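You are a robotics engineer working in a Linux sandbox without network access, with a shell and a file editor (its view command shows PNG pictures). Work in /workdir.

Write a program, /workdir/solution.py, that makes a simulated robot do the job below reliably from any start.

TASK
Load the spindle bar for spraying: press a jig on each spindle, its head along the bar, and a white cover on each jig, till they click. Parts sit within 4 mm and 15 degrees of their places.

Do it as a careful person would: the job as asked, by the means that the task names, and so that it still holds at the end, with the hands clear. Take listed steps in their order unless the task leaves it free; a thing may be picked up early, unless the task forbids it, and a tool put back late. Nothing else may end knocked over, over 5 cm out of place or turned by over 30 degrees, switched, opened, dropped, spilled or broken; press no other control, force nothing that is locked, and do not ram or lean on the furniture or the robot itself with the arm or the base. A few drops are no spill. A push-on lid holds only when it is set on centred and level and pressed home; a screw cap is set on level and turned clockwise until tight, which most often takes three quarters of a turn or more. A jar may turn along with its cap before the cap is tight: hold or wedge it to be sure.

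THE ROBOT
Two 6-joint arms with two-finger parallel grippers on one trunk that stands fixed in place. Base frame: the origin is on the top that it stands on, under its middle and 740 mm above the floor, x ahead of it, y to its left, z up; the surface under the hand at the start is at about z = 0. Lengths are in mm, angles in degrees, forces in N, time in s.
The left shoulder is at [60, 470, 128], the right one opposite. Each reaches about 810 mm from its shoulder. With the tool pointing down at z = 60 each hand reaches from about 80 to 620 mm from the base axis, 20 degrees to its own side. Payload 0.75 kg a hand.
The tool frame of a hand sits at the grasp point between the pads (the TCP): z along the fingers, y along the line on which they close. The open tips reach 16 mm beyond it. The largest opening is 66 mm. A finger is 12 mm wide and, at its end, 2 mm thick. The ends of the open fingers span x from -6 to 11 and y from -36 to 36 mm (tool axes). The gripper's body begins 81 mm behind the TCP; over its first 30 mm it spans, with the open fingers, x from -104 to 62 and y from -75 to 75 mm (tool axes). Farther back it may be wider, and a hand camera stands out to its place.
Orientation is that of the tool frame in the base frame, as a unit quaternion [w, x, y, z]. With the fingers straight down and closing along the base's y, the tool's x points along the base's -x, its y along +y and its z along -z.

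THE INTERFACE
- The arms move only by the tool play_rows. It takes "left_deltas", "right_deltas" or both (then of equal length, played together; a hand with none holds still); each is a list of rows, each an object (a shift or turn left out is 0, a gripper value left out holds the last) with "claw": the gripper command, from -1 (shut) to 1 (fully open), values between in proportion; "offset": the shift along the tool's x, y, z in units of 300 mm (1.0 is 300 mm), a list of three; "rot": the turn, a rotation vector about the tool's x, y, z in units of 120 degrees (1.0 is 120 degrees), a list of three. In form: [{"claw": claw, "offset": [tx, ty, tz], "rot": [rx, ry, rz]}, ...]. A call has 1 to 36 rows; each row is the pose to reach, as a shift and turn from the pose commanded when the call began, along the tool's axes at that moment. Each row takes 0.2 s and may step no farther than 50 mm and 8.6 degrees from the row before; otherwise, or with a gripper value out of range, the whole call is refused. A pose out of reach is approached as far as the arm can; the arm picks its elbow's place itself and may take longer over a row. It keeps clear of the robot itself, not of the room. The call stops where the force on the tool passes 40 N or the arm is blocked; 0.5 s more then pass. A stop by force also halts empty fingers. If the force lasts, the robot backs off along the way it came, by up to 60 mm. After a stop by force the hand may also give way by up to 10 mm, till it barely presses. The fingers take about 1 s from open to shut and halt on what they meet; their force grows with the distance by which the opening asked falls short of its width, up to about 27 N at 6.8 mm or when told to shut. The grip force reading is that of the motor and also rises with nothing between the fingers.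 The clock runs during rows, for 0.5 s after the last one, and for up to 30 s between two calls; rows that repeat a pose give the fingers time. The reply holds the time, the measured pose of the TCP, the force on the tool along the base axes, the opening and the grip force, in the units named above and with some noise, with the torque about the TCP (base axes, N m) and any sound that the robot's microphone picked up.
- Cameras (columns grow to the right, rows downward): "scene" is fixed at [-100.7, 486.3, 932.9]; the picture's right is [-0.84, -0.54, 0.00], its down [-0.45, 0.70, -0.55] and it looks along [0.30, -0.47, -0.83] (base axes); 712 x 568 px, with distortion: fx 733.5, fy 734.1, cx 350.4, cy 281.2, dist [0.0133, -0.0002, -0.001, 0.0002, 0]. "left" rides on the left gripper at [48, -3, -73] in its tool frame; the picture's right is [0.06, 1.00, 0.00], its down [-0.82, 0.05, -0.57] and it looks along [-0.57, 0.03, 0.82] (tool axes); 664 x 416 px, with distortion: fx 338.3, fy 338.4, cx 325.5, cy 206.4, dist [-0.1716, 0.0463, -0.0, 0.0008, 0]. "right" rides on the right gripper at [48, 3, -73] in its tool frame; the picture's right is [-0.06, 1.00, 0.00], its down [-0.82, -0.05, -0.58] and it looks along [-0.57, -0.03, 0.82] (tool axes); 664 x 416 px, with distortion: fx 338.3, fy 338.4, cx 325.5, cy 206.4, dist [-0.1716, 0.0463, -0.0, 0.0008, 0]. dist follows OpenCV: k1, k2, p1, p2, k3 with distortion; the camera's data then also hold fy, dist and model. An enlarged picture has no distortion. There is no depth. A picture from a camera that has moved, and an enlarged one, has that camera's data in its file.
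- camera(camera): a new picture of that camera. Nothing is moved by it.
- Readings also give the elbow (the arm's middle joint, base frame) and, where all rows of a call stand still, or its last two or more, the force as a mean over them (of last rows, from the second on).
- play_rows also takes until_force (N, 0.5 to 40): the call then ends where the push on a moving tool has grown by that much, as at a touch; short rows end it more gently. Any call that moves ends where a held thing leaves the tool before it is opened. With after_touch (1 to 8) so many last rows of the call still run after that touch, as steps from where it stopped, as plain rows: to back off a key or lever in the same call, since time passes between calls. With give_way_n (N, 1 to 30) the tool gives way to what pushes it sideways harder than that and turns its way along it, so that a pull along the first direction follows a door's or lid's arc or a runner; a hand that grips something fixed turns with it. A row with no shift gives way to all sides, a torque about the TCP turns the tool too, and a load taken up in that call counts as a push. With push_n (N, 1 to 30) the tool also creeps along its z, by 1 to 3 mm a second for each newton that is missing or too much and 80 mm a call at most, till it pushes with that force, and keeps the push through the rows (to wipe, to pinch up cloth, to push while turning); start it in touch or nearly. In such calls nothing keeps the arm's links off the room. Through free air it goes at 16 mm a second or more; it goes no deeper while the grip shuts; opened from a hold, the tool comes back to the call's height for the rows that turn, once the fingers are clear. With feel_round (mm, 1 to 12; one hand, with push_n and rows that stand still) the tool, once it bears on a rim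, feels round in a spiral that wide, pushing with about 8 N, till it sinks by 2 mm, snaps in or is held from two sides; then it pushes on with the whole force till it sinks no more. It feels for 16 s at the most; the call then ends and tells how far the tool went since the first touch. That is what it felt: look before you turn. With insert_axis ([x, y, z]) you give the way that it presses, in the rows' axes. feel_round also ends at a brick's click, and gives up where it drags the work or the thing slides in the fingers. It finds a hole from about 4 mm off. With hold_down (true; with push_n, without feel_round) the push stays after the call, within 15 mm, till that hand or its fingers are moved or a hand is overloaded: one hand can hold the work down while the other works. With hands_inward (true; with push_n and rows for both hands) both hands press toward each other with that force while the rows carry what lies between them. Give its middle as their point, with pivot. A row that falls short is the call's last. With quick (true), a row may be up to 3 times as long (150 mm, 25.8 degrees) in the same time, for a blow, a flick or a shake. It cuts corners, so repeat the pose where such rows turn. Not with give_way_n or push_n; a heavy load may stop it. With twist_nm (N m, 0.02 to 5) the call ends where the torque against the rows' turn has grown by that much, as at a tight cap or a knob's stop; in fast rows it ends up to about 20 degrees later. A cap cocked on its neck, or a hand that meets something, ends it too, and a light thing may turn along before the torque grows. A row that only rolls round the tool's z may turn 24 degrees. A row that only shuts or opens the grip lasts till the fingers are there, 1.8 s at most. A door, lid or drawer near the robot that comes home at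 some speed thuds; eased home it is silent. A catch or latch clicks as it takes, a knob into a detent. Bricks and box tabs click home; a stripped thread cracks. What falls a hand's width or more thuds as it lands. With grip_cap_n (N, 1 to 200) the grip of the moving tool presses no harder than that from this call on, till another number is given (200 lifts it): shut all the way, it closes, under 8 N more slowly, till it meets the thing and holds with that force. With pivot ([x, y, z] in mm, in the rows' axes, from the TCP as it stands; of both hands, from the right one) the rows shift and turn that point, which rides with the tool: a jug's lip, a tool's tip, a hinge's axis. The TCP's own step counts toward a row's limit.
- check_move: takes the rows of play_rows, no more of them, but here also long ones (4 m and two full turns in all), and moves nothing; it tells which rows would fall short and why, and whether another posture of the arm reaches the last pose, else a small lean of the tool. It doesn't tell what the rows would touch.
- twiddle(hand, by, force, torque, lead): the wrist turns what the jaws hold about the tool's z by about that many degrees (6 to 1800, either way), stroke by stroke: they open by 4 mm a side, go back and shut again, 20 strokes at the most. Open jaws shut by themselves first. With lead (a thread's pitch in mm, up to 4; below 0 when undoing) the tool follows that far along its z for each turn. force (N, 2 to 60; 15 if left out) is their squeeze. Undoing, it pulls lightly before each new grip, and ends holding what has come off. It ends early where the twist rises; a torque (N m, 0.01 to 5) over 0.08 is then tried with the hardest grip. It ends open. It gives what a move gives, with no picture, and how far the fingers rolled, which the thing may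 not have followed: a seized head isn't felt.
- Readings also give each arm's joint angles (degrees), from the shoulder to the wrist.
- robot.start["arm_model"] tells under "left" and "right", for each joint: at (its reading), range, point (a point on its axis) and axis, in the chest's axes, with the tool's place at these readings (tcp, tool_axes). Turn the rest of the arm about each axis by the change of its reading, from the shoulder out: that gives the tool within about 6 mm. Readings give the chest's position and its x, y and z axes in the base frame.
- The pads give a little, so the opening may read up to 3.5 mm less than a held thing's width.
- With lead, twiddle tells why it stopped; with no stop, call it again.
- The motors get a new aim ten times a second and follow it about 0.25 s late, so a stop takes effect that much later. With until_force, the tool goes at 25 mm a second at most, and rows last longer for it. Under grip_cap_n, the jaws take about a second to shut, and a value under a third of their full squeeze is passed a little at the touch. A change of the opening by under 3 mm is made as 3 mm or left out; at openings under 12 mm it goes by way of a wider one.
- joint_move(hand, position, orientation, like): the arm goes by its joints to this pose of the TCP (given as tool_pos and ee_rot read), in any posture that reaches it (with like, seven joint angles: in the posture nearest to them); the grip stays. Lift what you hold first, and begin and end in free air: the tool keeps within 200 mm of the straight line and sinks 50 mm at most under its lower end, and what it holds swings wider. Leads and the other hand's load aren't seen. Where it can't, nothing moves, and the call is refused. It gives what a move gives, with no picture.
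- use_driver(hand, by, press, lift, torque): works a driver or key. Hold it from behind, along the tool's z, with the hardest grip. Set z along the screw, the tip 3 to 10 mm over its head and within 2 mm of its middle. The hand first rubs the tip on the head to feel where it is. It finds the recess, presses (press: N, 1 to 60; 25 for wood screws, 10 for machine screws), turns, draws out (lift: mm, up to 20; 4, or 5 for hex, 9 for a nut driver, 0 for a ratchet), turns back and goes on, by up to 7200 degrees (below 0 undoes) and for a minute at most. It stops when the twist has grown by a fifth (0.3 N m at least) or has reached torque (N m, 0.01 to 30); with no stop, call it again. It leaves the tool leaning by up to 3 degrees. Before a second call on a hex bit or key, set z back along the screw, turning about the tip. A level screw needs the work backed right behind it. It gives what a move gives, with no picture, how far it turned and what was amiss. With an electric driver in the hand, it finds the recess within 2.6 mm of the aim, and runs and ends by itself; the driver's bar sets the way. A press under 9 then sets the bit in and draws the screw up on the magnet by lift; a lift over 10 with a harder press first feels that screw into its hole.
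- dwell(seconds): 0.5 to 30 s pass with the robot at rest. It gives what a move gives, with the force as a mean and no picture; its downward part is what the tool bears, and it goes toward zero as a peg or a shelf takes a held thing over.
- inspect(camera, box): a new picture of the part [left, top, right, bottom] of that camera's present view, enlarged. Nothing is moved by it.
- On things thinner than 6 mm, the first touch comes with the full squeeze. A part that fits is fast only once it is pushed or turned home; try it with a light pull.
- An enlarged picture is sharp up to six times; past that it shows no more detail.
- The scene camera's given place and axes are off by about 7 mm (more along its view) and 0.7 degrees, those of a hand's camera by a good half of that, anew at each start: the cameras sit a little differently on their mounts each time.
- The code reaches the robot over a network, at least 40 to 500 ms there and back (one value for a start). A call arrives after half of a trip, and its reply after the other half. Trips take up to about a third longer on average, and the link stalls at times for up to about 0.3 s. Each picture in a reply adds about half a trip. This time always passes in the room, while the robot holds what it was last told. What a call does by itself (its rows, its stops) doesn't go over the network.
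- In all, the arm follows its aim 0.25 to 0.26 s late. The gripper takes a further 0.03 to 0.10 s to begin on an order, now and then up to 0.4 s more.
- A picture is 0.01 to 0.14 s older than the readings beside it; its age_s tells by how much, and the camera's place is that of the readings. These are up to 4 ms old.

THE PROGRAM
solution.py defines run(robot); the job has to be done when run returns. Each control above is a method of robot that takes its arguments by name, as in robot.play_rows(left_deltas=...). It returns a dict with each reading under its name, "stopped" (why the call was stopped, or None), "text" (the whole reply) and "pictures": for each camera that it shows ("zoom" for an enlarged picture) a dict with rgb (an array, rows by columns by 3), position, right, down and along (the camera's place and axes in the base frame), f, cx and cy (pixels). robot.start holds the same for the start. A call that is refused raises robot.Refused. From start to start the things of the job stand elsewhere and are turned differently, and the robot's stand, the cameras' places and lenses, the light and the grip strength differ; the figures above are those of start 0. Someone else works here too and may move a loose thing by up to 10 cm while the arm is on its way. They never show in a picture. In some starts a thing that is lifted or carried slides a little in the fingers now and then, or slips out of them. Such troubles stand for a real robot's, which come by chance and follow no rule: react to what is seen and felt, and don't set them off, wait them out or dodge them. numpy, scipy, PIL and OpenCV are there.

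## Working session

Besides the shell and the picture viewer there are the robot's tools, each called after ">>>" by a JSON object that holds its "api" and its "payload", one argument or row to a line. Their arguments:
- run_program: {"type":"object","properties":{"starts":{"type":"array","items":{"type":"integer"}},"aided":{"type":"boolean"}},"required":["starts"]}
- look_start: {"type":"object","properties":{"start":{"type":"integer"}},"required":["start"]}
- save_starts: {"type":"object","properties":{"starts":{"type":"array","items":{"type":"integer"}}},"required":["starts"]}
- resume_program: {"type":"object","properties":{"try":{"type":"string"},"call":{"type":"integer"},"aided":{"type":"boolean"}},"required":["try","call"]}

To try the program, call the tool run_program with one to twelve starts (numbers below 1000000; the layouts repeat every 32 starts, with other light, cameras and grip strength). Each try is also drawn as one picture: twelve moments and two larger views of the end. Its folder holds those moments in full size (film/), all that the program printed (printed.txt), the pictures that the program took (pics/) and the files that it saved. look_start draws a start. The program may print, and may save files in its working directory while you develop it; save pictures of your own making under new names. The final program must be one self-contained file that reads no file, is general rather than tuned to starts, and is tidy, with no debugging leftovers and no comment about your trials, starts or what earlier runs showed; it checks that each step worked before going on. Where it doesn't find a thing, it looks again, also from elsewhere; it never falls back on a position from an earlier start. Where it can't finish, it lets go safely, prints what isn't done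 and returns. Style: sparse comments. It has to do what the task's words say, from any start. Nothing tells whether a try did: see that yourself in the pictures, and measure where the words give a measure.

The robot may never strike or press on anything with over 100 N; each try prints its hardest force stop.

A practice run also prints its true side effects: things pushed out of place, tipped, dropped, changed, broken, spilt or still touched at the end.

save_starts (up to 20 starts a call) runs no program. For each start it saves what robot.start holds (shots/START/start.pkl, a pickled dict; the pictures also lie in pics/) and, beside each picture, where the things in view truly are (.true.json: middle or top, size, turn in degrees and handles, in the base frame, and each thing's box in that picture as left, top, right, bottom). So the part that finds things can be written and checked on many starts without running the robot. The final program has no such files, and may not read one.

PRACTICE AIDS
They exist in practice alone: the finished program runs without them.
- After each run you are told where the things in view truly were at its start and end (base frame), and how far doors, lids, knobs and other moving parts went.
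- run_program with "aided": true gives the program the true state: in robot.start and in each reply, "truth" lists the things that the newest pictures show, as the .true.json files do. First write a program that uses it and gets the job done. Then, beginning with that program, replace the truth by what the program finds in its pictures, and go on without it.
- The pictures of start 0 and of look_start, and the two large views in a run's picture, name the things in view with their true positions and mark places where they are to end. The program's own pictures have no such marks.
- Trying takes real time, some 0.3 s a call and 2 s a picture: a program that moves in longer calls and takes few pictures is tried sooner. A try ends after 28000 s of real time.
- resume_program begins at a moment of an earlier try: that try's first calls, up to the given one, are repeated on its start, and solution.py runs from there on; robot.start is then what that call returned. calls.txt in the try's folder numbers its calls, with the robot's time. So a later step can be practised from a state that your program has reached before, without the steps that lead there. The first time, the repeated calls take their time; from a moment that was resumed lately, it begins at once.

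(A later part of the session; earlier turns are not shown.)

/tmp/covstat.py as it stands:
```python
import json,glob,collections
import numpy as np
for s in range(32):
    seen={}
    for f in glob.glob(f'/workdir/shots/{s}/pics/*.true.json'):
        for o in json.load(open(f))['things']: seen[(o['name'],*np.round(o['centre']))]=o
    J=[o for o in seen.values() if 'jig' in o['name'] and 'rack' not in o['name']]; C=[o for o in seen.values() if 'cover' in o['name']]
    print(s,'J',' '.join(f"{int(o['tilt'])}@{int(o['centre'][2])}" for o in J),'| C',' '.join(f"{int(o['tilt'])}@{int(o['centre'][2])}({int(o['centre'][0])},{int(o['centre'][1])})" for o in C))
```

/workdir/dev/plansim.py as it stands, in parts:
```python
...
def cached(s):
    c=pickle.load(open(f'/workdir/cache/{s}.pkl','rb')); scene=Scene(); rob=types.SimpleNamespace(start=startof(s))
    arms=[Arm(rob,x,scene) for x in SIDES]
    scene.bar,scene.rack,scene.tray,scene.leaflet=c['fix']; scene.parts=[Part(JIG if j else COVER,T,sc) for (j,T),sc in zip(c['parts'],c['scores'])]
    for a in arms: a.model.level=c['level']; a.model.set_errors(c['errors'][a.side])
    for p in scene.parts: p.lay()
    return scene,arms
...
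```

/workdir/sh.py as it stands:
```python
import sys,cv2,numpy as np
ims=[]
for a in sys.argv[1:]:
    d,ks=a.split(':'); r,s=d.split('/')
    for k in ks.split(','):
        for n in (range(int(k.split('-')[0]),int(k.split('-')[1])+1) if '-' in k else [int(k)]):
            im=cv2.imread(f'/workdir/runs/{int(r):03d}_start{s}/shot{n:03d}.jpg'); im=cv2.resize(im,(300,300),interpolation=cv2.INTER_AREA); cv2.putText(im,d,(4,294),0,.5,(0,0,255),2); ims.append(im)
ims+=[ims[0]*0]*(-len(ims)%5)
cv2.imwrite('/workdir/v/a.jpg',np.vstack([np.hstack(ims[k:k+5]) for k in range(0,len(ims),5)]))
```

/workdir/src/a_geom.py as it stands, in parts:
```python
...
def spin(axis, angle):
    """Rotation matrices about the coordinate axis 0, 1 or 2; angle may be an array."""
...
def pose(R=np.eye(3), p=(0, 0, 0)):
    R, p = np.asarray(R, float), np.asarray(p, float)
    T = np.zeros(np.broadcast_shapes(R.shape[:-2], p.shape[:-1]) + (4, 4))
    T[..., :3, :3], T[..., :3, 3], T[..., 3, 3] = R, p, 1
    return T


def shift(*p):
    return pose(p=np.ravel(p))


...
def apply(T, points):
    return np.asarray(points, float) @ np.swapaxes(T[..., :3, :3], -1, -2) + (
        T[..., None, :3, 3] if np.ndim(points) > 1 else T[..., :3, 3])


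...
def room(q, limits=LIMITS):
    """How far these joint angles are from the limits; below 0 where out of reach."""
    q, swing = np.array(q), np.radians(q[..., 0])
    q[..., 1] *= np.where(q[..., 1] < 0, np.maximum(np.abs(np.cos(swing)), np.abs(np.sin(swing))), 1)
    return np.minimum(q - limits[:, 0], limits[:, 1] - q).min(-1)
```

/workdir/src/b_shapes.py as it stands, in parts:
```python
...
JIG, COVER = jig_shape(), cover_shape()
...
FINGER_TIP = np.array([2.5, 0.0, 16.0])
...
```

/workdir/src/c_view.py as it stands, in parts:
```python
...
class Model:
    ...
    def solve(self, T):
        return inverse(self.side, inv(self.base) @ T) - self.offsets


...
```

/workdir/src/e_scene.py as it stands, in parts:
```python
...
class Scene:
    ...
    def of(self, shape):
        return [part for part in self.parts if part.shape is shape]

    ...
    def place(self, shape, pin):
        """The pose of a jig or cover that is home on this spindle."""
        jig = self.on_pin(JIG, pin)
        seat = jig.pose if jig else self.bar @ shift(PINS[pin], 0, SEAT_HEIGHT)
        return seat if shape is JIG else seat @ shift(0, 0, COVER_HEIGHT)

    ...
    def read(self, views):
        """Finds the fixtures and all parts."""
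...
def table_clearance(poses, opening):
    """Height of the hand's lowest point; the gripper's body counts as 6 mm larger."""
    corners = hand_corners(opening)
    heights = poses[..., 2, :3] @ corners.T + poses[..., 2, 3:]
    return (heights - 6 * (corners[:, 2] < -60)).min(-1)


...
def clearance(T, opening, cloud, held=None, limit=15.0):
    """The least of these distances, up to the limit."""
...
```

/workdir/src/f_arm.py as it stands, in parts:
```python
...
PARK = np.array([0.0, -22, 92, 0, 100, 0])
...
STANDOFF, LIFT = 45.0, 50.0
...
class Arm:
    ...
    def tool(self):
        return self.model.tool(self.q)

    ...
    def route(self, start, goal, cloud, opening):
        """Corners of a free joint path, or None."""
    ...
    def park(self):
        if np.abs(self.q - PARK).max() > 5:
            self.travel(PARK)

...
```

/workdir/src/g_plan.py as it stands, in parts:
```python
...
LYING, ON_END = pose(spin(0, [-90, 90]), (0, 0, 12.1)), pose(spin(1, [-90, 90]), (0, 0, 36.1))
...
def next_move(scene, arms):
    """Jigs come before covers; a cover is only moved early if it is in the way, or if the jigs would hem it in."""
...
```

```bash
cd /workdir; python dev/covstat.py runs/025_start5 | cut -c1-200 | tail -22; python dev/covstat.py runs/025_start20 | cut -c1-260
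```

```text
== runs/025_start5
rc [322,-3,12] -> 280.,-40.,-1.,0.,0. c16.9 tip[-12,0,-1] a[0.5,-0.8,-0.3] ex0.97 op33.6/33.2 @13 THUD T:Trouble stopped in row 6 (right hand): the held thin S
lj [110,244,30] -> 295.,316.7,0.,-1.,0. c9.6 tip[0,6,29] a[0.0,0.9,0.5] ex0.67 op10.6/12 @16
rc [373,-104,29] -> 360.,-320.,1.,0.,0. c26.0 tip[-1,2,1] a[-0.5,0.9,-0.0] ex0.93 op29.4/29.0 @26
rc [336,-151,12] -> 322.9,-150.2,'NUDGE' c29.1 tip[-5,9,-14] a[0.5,-0.9,-0.0] ex0.93
lj [152,249,9] -> 175.,43.3,0.,1.,0.1 c8.5 tip[0,-3,25] a[0.0,-1.0,-0.3] ex0.77 op10.6/12 @32
rj [200,0,9] -> 0 c1.2 tip[0,-2,25] a[0.0,-0.8,-0.6] ex0.82![-5,-1,-6,0,11,1]
rc [326,-150,12] -> 120.,0.,1.,0.,0. c22.6 tip[-1,-2,1] a[-0.5,-0.9,-0.0] ex0.85 op29.1/29.0 @44
lj [315,160,15] -> 175.,43.3,0.,-1.,0. c9.0 tip[0,5,26] a[0.0,1.0,0.0] ex0.72 op10.6/12 @54
lc [120,0,36] -> 5 c1.8 tip[-3,0,-4] a[-0.5,0.0,-0.9] ex0.67 op23.8/24.2 @64 seatT
rc [360,-320,36] -> 1 c2.7 tip[-5,0,-3] a[-0.7,0.0,-0.7] ex0.89 op23.8/24.2 @70 seatT
lc [111,51,12] -> 120.,0.,1.,0.,0. c8.9 tip[-4,8,1] a[-0.5,0.9,-0.0] ex0.95 op28.0/28.8 @76
rc [120,0,36] -> 0 c2.1 tip[-5,0,-3] a[-0.7,0.0,-0.7] ex0.8 op23.8/24.2 @80 seatT
rc [173,-315,12] -> 360.,-360.,1.,0.,0. c9.9 tip[-4,-8,1] a[-0.5,-0.9,-0.0] ex0.93 op28.0/28.8 @86
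rc [360,-360,36] -> 2 c1.9 tip[-3,0,-4] a[-0.5,0.0,-0.9] T:NoWay no free way
rc [360,-360,36] -> 2 c9.2 tip[-15,0,-4] a[-0.5,0.0,-0.9] T:NoWay no free way
rc [33,-210,12] -> 120.,40.,-1.,0.,0. c10.7 tip[4,7,1] a[0.5,0.9,-0.0] T:NoWay no free way T:NoWay no free way T:NoWay no free way T:NoWay no free way T:NoWay no free way T:NoWay no free way T:NoWay n
== runs/025_start20
rc [392,-85,12] -> 381.8,-84.8,'NUDGE' c22.5 tip[-2,-7,-10] a[0.3,1.0,-0.0] ex0.95
rc [384,-85,12] -> 360.,-320.,1.,0.,0. c21.4 tip[10,9,1] a[-0.3,1.0,-0.0] ex0.95 op23.8/28.8 RP
lj [297,111,55] -> 2 c4.6 tip[-14,0,81] a[0.5,0.0,-0.9] ex0.7
lj [354,375,32] -> 95.,163.3,0.,-1.,0. c8.0 tip[0,9,26] a[0.0,1.0,0.0] ex0.82 op10.4/12 @30
lj [357,115,9] -> 170.,120.,0.,1.,0.1 c10.5 tip[0,-2,25] a[0.0,-0.9,-0.5] ex0.72 T:Trouble stopped in row 5 (left hand): the force on t S
lj [357,115,9] -> 150.,240.,0.,1.,0.1 c36.9 tip[0,-3,50] a[0.0,-1.0,-0.2] ex0.75 op10.4/10.5 @42
lc [190,147,36] -> 5 c2.5 tip[5,0,-3] a[0.7,0.0,-0.7] ex0.77 op23.8/24.2 @58 seatT
rc [208,31,12] -> 160.,0.,-1.,0.,0. c8.4 tip[4,7,1] a[0.5,0.9,-0.0] ex0.95 op23.8/28.8 RP RP
rc [200,40,36] -> 1 c1.5 tip[3,0,-4] a[0.5,0.0,-0.9] ex0.24![-6,-5,5,17,0,0] T:Lost a cover isn't where it was  @69 S
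lc [217,45,16] -> 4 c3.0 tip[12,0,-7] a[0.0,0.0,-1.0] ex0.91 op23.4/24.2 @71 RP seatT
rc [202,-67,12] -> 160.,-40.,-1.,0.,0. c9.0 tip[4,7,1] a[0.5,0.9,-0.0] ex0.93 op28.1/28.8
lc [160,-40,36] -> 3 c1.6 tip[3,0,-4] a[0.5,0.0,-0.9] ex0.81 op23.8/24.2 @82 T:NoWay out of reach  @93 RP
rc [240,-40,16] -> 0 c0.7 tip[0,0,-7] a[0.0,0.0,-1.0] ex0.93 op23.4/24.2 @96 seatT
rc [124,-109,12] -> 200.,-80.,-1.,0.,0. c8.6 tip[4,-7,1] a[0.5,-0.9,-0.0] ex0.93 op27.7/28.8 @102
rc [200,-80,36] -> 1 c1.7 tip[3,0,-4] a[0.5,0.0,-0.9] ex0.63 op23.8/24.2 @106 seatT
rc [279,-353,12] -> 320.,-160.,1.,0.,0. c9.1 tip[-4,8,1] a[-0.5,0.9,-0.0] ex0.94 op28.8/28.8 @112
rc [320,-160,36] -> 2 c1.7 tip[-3,0,-4] a[-0.5,0.0,-0.9] ex0.71 op23.8/24.2 @116 T:NoWay out of reach  @127 RP
rc [320,-120,16] -> 2 c1.4 tip[-2,0,-5] a[-0.3,0.0,-1.0] ex0.95 op23.8/24.2 @130 seatF PRESS seatF
rc [438,-38,124] -> 2 c1.5 tip[-3,0,-4] a[-0.5,0.0,-0.9] ex0.77 op23.8/24.2 @138 seatF PRESS seatT
rc [376,-210,16] -> 320.,-200.,-1.,0.,0. c11.9 tip[-12,0,-4] a[0.7,0.0,0.7] ex0.82 op23.8/24.2 @147
lc [320,-200,36] -> 3 c2.0 tip[3,0,-4] a[0.5,0.0,-0.9] ex0.69 op23.8/24.2 @151 RP T:Trouble a cover doesn't go on RP T:Trouble a cover doesn't go on RP T:Trouble a cover doesn't go on ASIDE S
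lc [114,132,16] -> 3 c1.2 tip[-2,0,-5] a[-0.3,0.0,-1.0] ex0.93 op23.4/24.2 @187 seatF PRESS seatF
lc [438,52,124] -> 3 c1.5 tip[-2,0,-5] a[-0.3,0.0,-1.0] ex0.76![-8,-1,-2,0,0,1]
lc [438,44,123] -> 3 c1.5 tip[-3,0,-4] a[-0.5,0.0,-0.9] ex0.84 op25.9/24.2 RP T:Trouble stopped in row 13 (left hand): the force on  RP RP T:Trouble stopped in row 7 (left hand): the held thing S PRESS seatF
lc [438,52,124] -> 3 c1.5 tip[-2,0,-5] a[-0.3,0.0,-1.0] ex0.79
lc [437,44,127] -> 3 c1.8 tip[-2,0,-5] a[-0.3,0.0,-1.0] ex0.72 op23.8/24.2 @213 seatT S
```

```bash
cd /workdir && cat > /tmp/in.py <<'E'
import sys,time; sys.argv=['x']; t=time.time()
src=open('/workdir/dev/plansim.py').read().split("if __name__")[0]; exec(src)
scene,arms=cached(5)
for a in arms: a.park()
for k,p in enumerate(scene.of(JIG)): p.pose=scene.place(JIG,k); p.pin=k
c=scene.of(COVER)[0]
for p in scene.of(COVER)[1:]: scene.parts.remove(p)
c.pose=pose(spin(2,60),(360,-360,0))@ON_END[0]
m=next_move(scene,arms); T=c.pose@m.grasp.pose; arm=m.arm; q=arm.model.solve(T@shift(0,0,-STANDOFF)); print(q)
cloud=arm.cloud()
for b in (80,55):
  for r in sorted((-90,90,-55,55),key=lambda r:abs(arm.model.solve(T)[5]-r)-3*abs(r)):
    qa=arm.model.solve(T@pose(spin(2,r),(0,0,-b)))
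    print(b,r,qa.round(),room(qa).round(),clearance(arm.model.tool(qa),66,cloud,limit=40.),arm.route(PARK,qa,cloud,66) is not None,arm.route(qa,q,cloud,66) is not None,arm.route(qa,PARK,cloud,66) is not None)
print('park->in',arm.route(PARK,q,cloud,36) is not None,arm.route(PARK,q,cloud,66) is not None,clearance(arm.model.tool(q),66,cloud,limit=40.),table_clearance(arm.model.tool(q),66),table_clearance(arm.model.tool(q),36))
for k in np.linspace(0,1,8):
    qq=q-[0,18*k,4.5*k,0,0,0]; TT=arm.model.tool(qq); print(apply(TT,FINGER_TIP).round(),clearance(TT,66,cloud,limit=40.),table_clearance(TT,66).round(1),room(qq).round(1))
E
OMP_NUM_THREADS=1 python /tmp/in.py; tail -25 runs/025_start5/log.txt | cut -c1-200; tail -5 runs/025_start5/calls.txt
```

```text
[ -24.9    -0.38  151.13   82.78   59.97 -141.41]
80 -90 [-33.  -5. 151.  74.  66. 133.] 14.0 -9.347702026367188 False False False
80 -55 [-33.  -5. 151.  74.  66. 168.] -2.0 -9.562286376953125 False False True
80 90 [-33.  -5. 151.  74.  66. -47.] 14.0 -9.347702026367188 False False True
80 55 [-33.  -5. 151.  74.  66. -82.] 14.0 -8.49615478515625 False False True
55 -90 [-27.  -2. 151.  80.  61. 130.] 14.0 0.07000732421875 True False True
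55 -55 [-27.  -2. 151.  80.  61. 165.] 1.0 6.268726966180322 True False True
55 90 [-27.  -2. 151.  80.  61. -50.] 14.0 0.07000732421875 True False True
55 55 [-27.  -2. 151.  80.  61. -85.] 14.0 2.8731617885599476 True False True
park->in False False 8.266346996513517 38.375336052119216 38.375336052119216
[ 343. -390.   55.] 8.266346996513517 38.4 13.9
[ 349. -393.   68.] 5.076178969871004 49.3 14.5
[ 355. -395.   80.] 3.7851937698445166 60.9 15.2
[ 360. -398.   94.] 4.697076600733482 72.9 15.8
[ 364. -399.  108.] 6.671385597959821 85.5 16.3
[ 368. -401.  122.] 6.100029817677504 98.5 14.0
[ 371. -402.  136.] 6.859598089596602 111.9 11.7
[ 373. -403.  151.] 6.8790287311369855 125.7 9.3
[87] in hand [ 0.1 -0.4 -0.1  0.7  0.2 -1.5] 0.83 0.83 28.0
[88] down [-0.   0.5 -0.5 -0.2  0.1  0.1] [0.2 1.3 2.4] 12.4 0.3
MOVE right cover [ 360.1 -359.9   36.1] 2 1.9 tip[-3  0 -4] a[-0.5  0.  -0.9] x[-0.9  0.   0.5] 36.2 1118.2
TROUBLE NoWay no free way
  leave [-1.   0.   0.3] 8.0
MOVE right cover [ 360.1 -359.9   36.1] 2 9.2 tip[-15   0  -4] a[-0.5  0.  -0.9] x[-0.9  0.   0.5] 36.2 1133.2
TROUBLE NoWay no free way
  leave [-0.7 -0.7  0.3] 2464.9
MOVE right cover [  32.9 -210.1   12.1] (array([120.,  40.]), array([-1.,  0.,  0.])) 10.7 tip[4 7 1] a[ 0.5  0.9 -0. ] x[ 0.9 -0.5  0. ] 40.8 1139.0
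TROUBLE NoWay no free way
  leave [-1.   0.   0.3] 3152.0
TROUBLE NoWay no free way
  leave [-1.   0.   0.3] 3110.5
TROUBLE NoWay no free way
  leave [-1.   0.   0.3] 3100.3
TROUBLE NoWay no free way
  leave [-1.   0.   0.3] 3095.4
TROUBLE NoWay no free way
  leave [-1.   0.   0.3] 3090.3
TROUBLE NoWay no free way
  leave [-1.   0.   0.3] 3090.3
TROUBLE NoWay no free way
  leave [-1.   0.   0.3] 3090.3
TROUBLE NoWay no free way
  leave [-1.   0.   0.3] 3085.6
693 1149.9 s play_rows
694 1150.9 s play_rows
695 1152.0 s play_rows
696 1153.1 s play_rows
697 1154.2 s play_rows
```

```bash
cd /workdir && grep -n "MOVE" runs/025_start20/log.txt | cut -c1-60 | tr '\n' ' '; echo; awk '/MOVE right cover \[207.[0-9]* *3/,0' runs/025_start20/log.txt | grep -v "^   F\|spindle" | cut -c1-190 | head -75
```

```text
8:MOVE right jig [332.3 -18.8   9. ] 0 1.2 tip[ 0 -2 25] a[  26:[5]MOVE left jig [135.9 139.9   9. ] 5 1.9 tip[ 0 -2 25]  59:[14]MOVE right cover [391.7 -85.3  12.1] (array([381.8, - 62:MOVE right cover [383.6 -85.4  12.1] (array([ 360., -320. 76:MOVE left jig [297.  111.2  55.1] 2 4.6 tip[-14   0  81]  78:[21][22]MOVE left jig [297.3 112.8  57.1] 2 4.6 tip[-14   101:[28]MOVE left jig [353.5 374.6  32.5] (array([ 95. , 163 109:MOVE right jig [120.  120.   10.5] 1 1.2 tip[ 0  2 25] a 130:[38]MOVE left jig [357.1 115.    9. ] (array([170., 120. 141:MOVE left jig [357.2 115.1   9. ] (array([150., 240.]),  149:MOVE left jig [309.4 369.7  11.6] 3 0.6 tip[ 0 -6 22] a[ 166:[50]MOVE left jig [199.9 240.    9. ] 4 1.1 tip[ 0 -2 25 184:[56]MOVE left cover [189.9 146.8  36.1] 5 2.5 tip[ 5  0  197:[62]MOVE right cover [207.5  30.6  12.1] (array([160.,   214:MOVE right cover [199.9  40.1  36.1] 1 1.5 tip[ 3  0 -4] 231:MOVE left cover [217.1  45.4  15.7] 4 3.0 tip[12  0 -7]  246:[76]MOVE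 right cover [201.9 -66.6  12.1] (array([160., - 254:MOVE left cover [159.9 -40.1  36.1] 3 1.6 tip[ 3  0 -4]  305:MOVE right cover [240.  -40.   15.7] 0 0.7 tip[ 0  0 -7] 317:[100]MOVE right cover [ 123.5 -109.3   12.1] (array([200 323:MOVE right cover [200.1 -79.9  36.1] 1 1.7 tip[ 3  0 -4] 336:[110]MOVE right cover [ 279.3 -353.2   12.1] (array([ 32 342:MOVE right cover [ 320.1 -160.    36.1] 2 1.7 tip[-3  0  402:MOVE right cover [ 320.  -120.    15.7] 2 1.4 tip[-2  0  438:[136]MOVE right cover [438.2 -38.2 124. ] 2 1.5 tip[-3   470:[145]MOVE right cover [ 376.5 -210.2   15.7] (array([ 32 476:MOVE left cover [ 320.  -200.2   36.1] 3 2.0 tip[ 3  0 - 650:MOVE left cover [114.  132.4  15.7] 3 1.2 tip[-2  0 -5]  712:[200]MOVE left cover [437.6  51.8 124. ] 3 1.5 tip[-2  0 714:[201][202]MOVE left cover [437.8  43.6 122.8] 3 1.5 tip[ 773:[209]MOVE left cover [437.6  51.8 124. ] 3 1.5 tip[-2  0 776:[210][211]MOVE left cover [437.   43.5 127. ] 3 1.8 tip[ 
[62]MOVE right cover [207.5  30.6  12.1] (array([160.,   0.]), array([-1.,  0.,  0.])) 8.4 tip[4 7 1] a[ 0.5  0.9 -0. ] x[ 0.9 -0.5  0. ] 40.8 756.4
 examine 2 [-0.4  1.2  0.8 -0.  -0.1 -0.2] [-0.1 -1.   0.1 -0.3  0.   0.5] 0.95
[63][64]   short 9.8 1.4 [-0.5 -0.2 -0.9  0.4 -0.  -0.4] ['clock: 1032.3']
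   short 9.3 1.8 [-0.4 -0.2 -0.5  0.6 -0.7 -0.4] ['clock: 1033.5']
   short 8.3 1.3 [-0.5 -0.2 -0.7  0.6 -0.1 -0.5] ['clock: 1034.7']
   short 8.0 1.4 [ 0.6 -0.6 -0.   0.3 -0.2 -0.6] ['clock: 1045.9']
 grasp [ 7.7  0.6 -2.  -0.4  0.2 -1.3] [-5.4 -8.3 26.5] opening 23.8 28.8 [ 8.1  3.6 -0.1 -1.3  0.6 -0.7] [-2.5  0.9 21.3]
   short 11.8 1.4 [-1.2 -0.   0.4 -0.3  0.3  0.3] ['clock: 1050.2']
 in hand [ 0.4 -6.6 -0.3  4.1  0.9 64.1] 0.25 0.53 23.8
[65] REPLAN (array([200.,  40.]), array([-1.,  0.,  0.])) 7.1
   short 15.9 2.3 [ 0.8  1.3  0.4 -0.5  0.1 -0.4] ['clock: 1054.5']
 in hand [  4.1  -0.9  -4.4  -9.8  -1.  -27.7] 0.33 0.48 23.8
[66] REPLAN (array([200.,  40.]), array([-1.,  0.,  0.])) 7.1
 in hand [-1.6  0.5 -0.5 -1.4 -1.1 -0.5] 0.46 0.46 23.8
[67]   short 10.8 0.9 [-0.7  0.5  0.7 -0.4 -0.7 -0.4] ['clock: 1060.5']
 down [-2.8  0.1  0.2  0.  -0.2  0.2] [ 1.  -0.4 15.2] 21.1 0.9
  leave [0. 0. 1.] 0.7
MOVE right cover [199.9  40.1  36.1] 1 1.5 tip[ 3  0 -4] a[ 0.5  0.  -0.9] x[0.9 0.  0.5] 36.2 1070.0
   short 11.1 1.4 [ 0.5  1.2  0.2 -0.  -0.2  0.1] ['clock: 1078.2']
   short 11.5 0.9 [ 0.4  1.1  0.4  0.3 -0.5 -0.7] ['clock: 1088.6']
 examine 2 [-6.4 -5.   4.6 17.  -0.   0.3] [1.7 0.9 2.7 0.8 1.3 0.8] 0.24
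[68][69]TROUBLE Lost a cover isn't where it was
   short 8.6 1.0 [-0.2  0.6  1.  -0.1 -0.4 -0.4] ['clock: 1161.8']
   short 8.4 0.7 [ 0.   0.2  1.1  0.1 -0.5 -0.3] ['clock: 1164.7']
   short 10.3 0.9 [ 0.3  1.3 -0.4  0.3 -0.3  0.6] ['clock: 1170.3']
   short 13.8 1.4 [-0.5  1.1  0.2  0.2  0.1 -0.1] ['clock: 1174.3']
   short 13.7 0.7 [ 0.5  1.4 -0.7  0.3  0.   0.4] ['clock: 1186.6']
SURVEY 26 j00.65 j10.66 j50.74 j20.67 j30.70 j40.68 c50.74 c[279, -353, 12]0.84 c[202, -67, 12]0.81 c[217, 45, 16]0.78 c[377, -210, 16]0.75 c[124, -109, 12]0.67
MOVE left cover [217.1  45.4  15.7] 4 3.0 tip[12  0 -7] a[ 0.  0. -1.] x[1. 0. 0.] 36.2 1152.5
 examine 2 [-0.1 -0.7  0.1  0.3 -0.1 -0.2] [ 0.1 -0.1  1.1  0.3 -1.1  0.2] 0.91
[70][71] grasp [ 0.1 -0.1  0.8 -0.1 -0.1 -0.1] [-1.4  5.   1.4] opening 23.4 24.2 [-0.1 -1.1  0.9  0.1 -0.  -0.5] [-0.4  1.1  0.3]
 in hand [-1.9  0.7 -0.9 -1.3 -4.1 -1.6] 0.6 0.6 23.4
[72] in hand [ 6.7 -0.9  7.2  2.5 43.3  1.6] 0.34 0.81 23.4
[73] REPLAN 4 5.1
 in hand [-0.4  0.2 -0.1 -0.1 -0.8 -0.2] 0.79 0.79 23.4
[74] in hand [-0.1 -0.2  0.3 -1.7 -0.2  0. ] 0.82 0.82 23.4
[75]   above [-0.3  0.6 33.2 -0.   0.1 -0. ] F [ 6.2 -1.9  0.3]
   in [ 1.   0.  17.7 -0.1  0.  -0.1] F [-0.1 -0.1  2.2]
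   down [-0.2 -0.2  0.9 -0.1  0.2  0.2] F [0.5 0.7 3.6]
   !! left ['heard: snap'] None 1280.9
   pushed [-1.  -0.7 -0.3 -0.2  0.1 -0. ] F [-1.3  1.   0. ]
 seat True [-1.5  0.1  1.   1.1  1.6  0.3] 0.89
[76]MOVE right cover [201.9 -66.6  12.1] (array([160., -40.]), array([-1.,  0.,  0.])) 9.0 tip[4 7 1] a[ 0.5  0.9 -0. ] x[ 0.9 -0.5  0. ] 40.8 1206.0
   short 10.3 1.2 [ 0.7  1.3 -0.4 -0.1  0.2  0.3] ['clock: 1302.5']
 examine 2 [ 0.8  1.3  1.   0.3 -0.1 -0.1] [-0.  -1.1 -0.2 -0.7  0.1  0.8] 0.93
[77][78]   short 8.6 1.2 [ 0.4  0.8  0.5 -0.2 -0.1  0.2] ['clock: 1311.5']
 grasp [-0.9 -0.2 -0.   0.3 -0.2 -0.1] [ 1.7  5.7 -1.1] opening 28.1 28.8 [-0.5 -0.6 -0.2  0.4 -0.2 -0.1] [ 1.1  1.3 -0.5]
 in hand [-1.  -0.5  1.  -1.8 -0.2 -0.5] 0.78 0.78 28.1
[79] in hand [ 0.3  0.4 -0.3 -0.8 -0.4 -1.3] 0.71 0.71 27.7
[80] down [ 0.1  0.4 -0.7  0.2  0.2 -0.2] [ 1.   1.6 -4.6] 12.2 0.2
MOVE left cover [159.9 -40.1  36.1] 3 1.6 tip[ 3  0 -4] a[ 0.5  0.  -0.9] x[0.9 0.  0.5] 36.2 1294.8
 examine 2 [-1.1 -1.9 -1.2  5.9  0.4 -0.2] [ 0.  -0.3 -1.3  1.1  1.7 -0.1] 0.81
[81][82] grasp [ 0.4 -0.7 -0.3 -0.  -0.1 -0.4] [ 2.2 -2.8 -3.6] opening 23.8 24.2 [-0.1 -0.6 -0.6 -0.   0.2 -0.2] [ 1.7 -2.6 -0.3]
 in hand [ 0.2 -0.6  0.8  0.6 -1.3  0.2] 0.77 0.77 23.8
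[83] in hand [ 0.2  0.1  0.1  0.2 -0.7 -0.2] 0.86 0.86 23.8
[84] in hand [-0.1  0.   0.1  0.3 -0.2  0. ] 0.85 0.85 23.8
[85]   above [ 1.9 -0.5 35.5  0.4 -0.3 -0.5] F [-8.2  6.3  3.3]
   short 9.6 1.2 [-0.1 -0.4 -0.9 -0.1  0.4  0.4] ['clock: 1399.8']
   short 17.0 2.0 [ 0.1 -1.  -1.  -1.   0.4  0.3] ['clock: 1401.2']
   in [ 3.   0.4 33.8  0.7 -1.8 -0.2] F [-2.4  4.2 20.9]
 in hand [-0.   0.2  0.1  1.2 -1.2 -1. ] 0.83 0.83 23.8
[86]   above [ 0.8 -0.  34.7  0.  -0.2 -0.2] F [ 2.3 -1.4 12.9]
   short 8.9 1.8 [ 0.  -0.9  0.2 -0.5 -0.6  1.1] ['clock: 1412.4']
   short 16.6 2.1 [-0.  -1.2 -0.7 -0.4  0.   0.5] ['clock: 1413.8']
   in [ 2.3  0.5 33.4  1.4 -1.5 -0.5] F [-0.3  2.4 24.7]
 in hand [-0.  -0.2  0.2 -0.9 -1.5 -0.3] 0.83 0.83 23.8
[87]   above [ 2.4 -1.9 35.3 -0.3 -0.8 -0.2] F [-8.5  6.4  5.7]
   short 9.3 1.2 [-0.2 -0.5 -0.5 -0.4  0.1  0.3] ['clock: 1425.3']
   short 15.7 1.9 [ 0.  -0.9 -1.  -0.5  0.2  0.2] ['clock: 1426.7']
   in [ 3.   0.8 32.4  1.  -1.5 -0.2] F [-2.2  2.8 21.4]
 in hand [ 0.1  0.   0.3 -0.7 -3.9 -0.2] 0.86 0.86 23.8
[88]   above [-0.9  2.1 34.5  0.4 -0.  -0.3] F [ 2.7 -0.8 11.4]
   short 8.6 1.4 [ 0.3 -0.9  0.1 -0.2 -0.5  0.6] ['clock: 1437.9']
   short 16.0 2.1 [ 0.3 -1.4 -0.3 -0.2 -0.3  0.3] ['clock: 1439.4']
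   in [-0.3  2.9 32.7  1.5 -1.4  0.1] F [ 1.2  1.1 22.8]
```

```bash
cd /workdir && python sh.py 25/20:16-19,62-69,82-93
```

```text
(no output)
```

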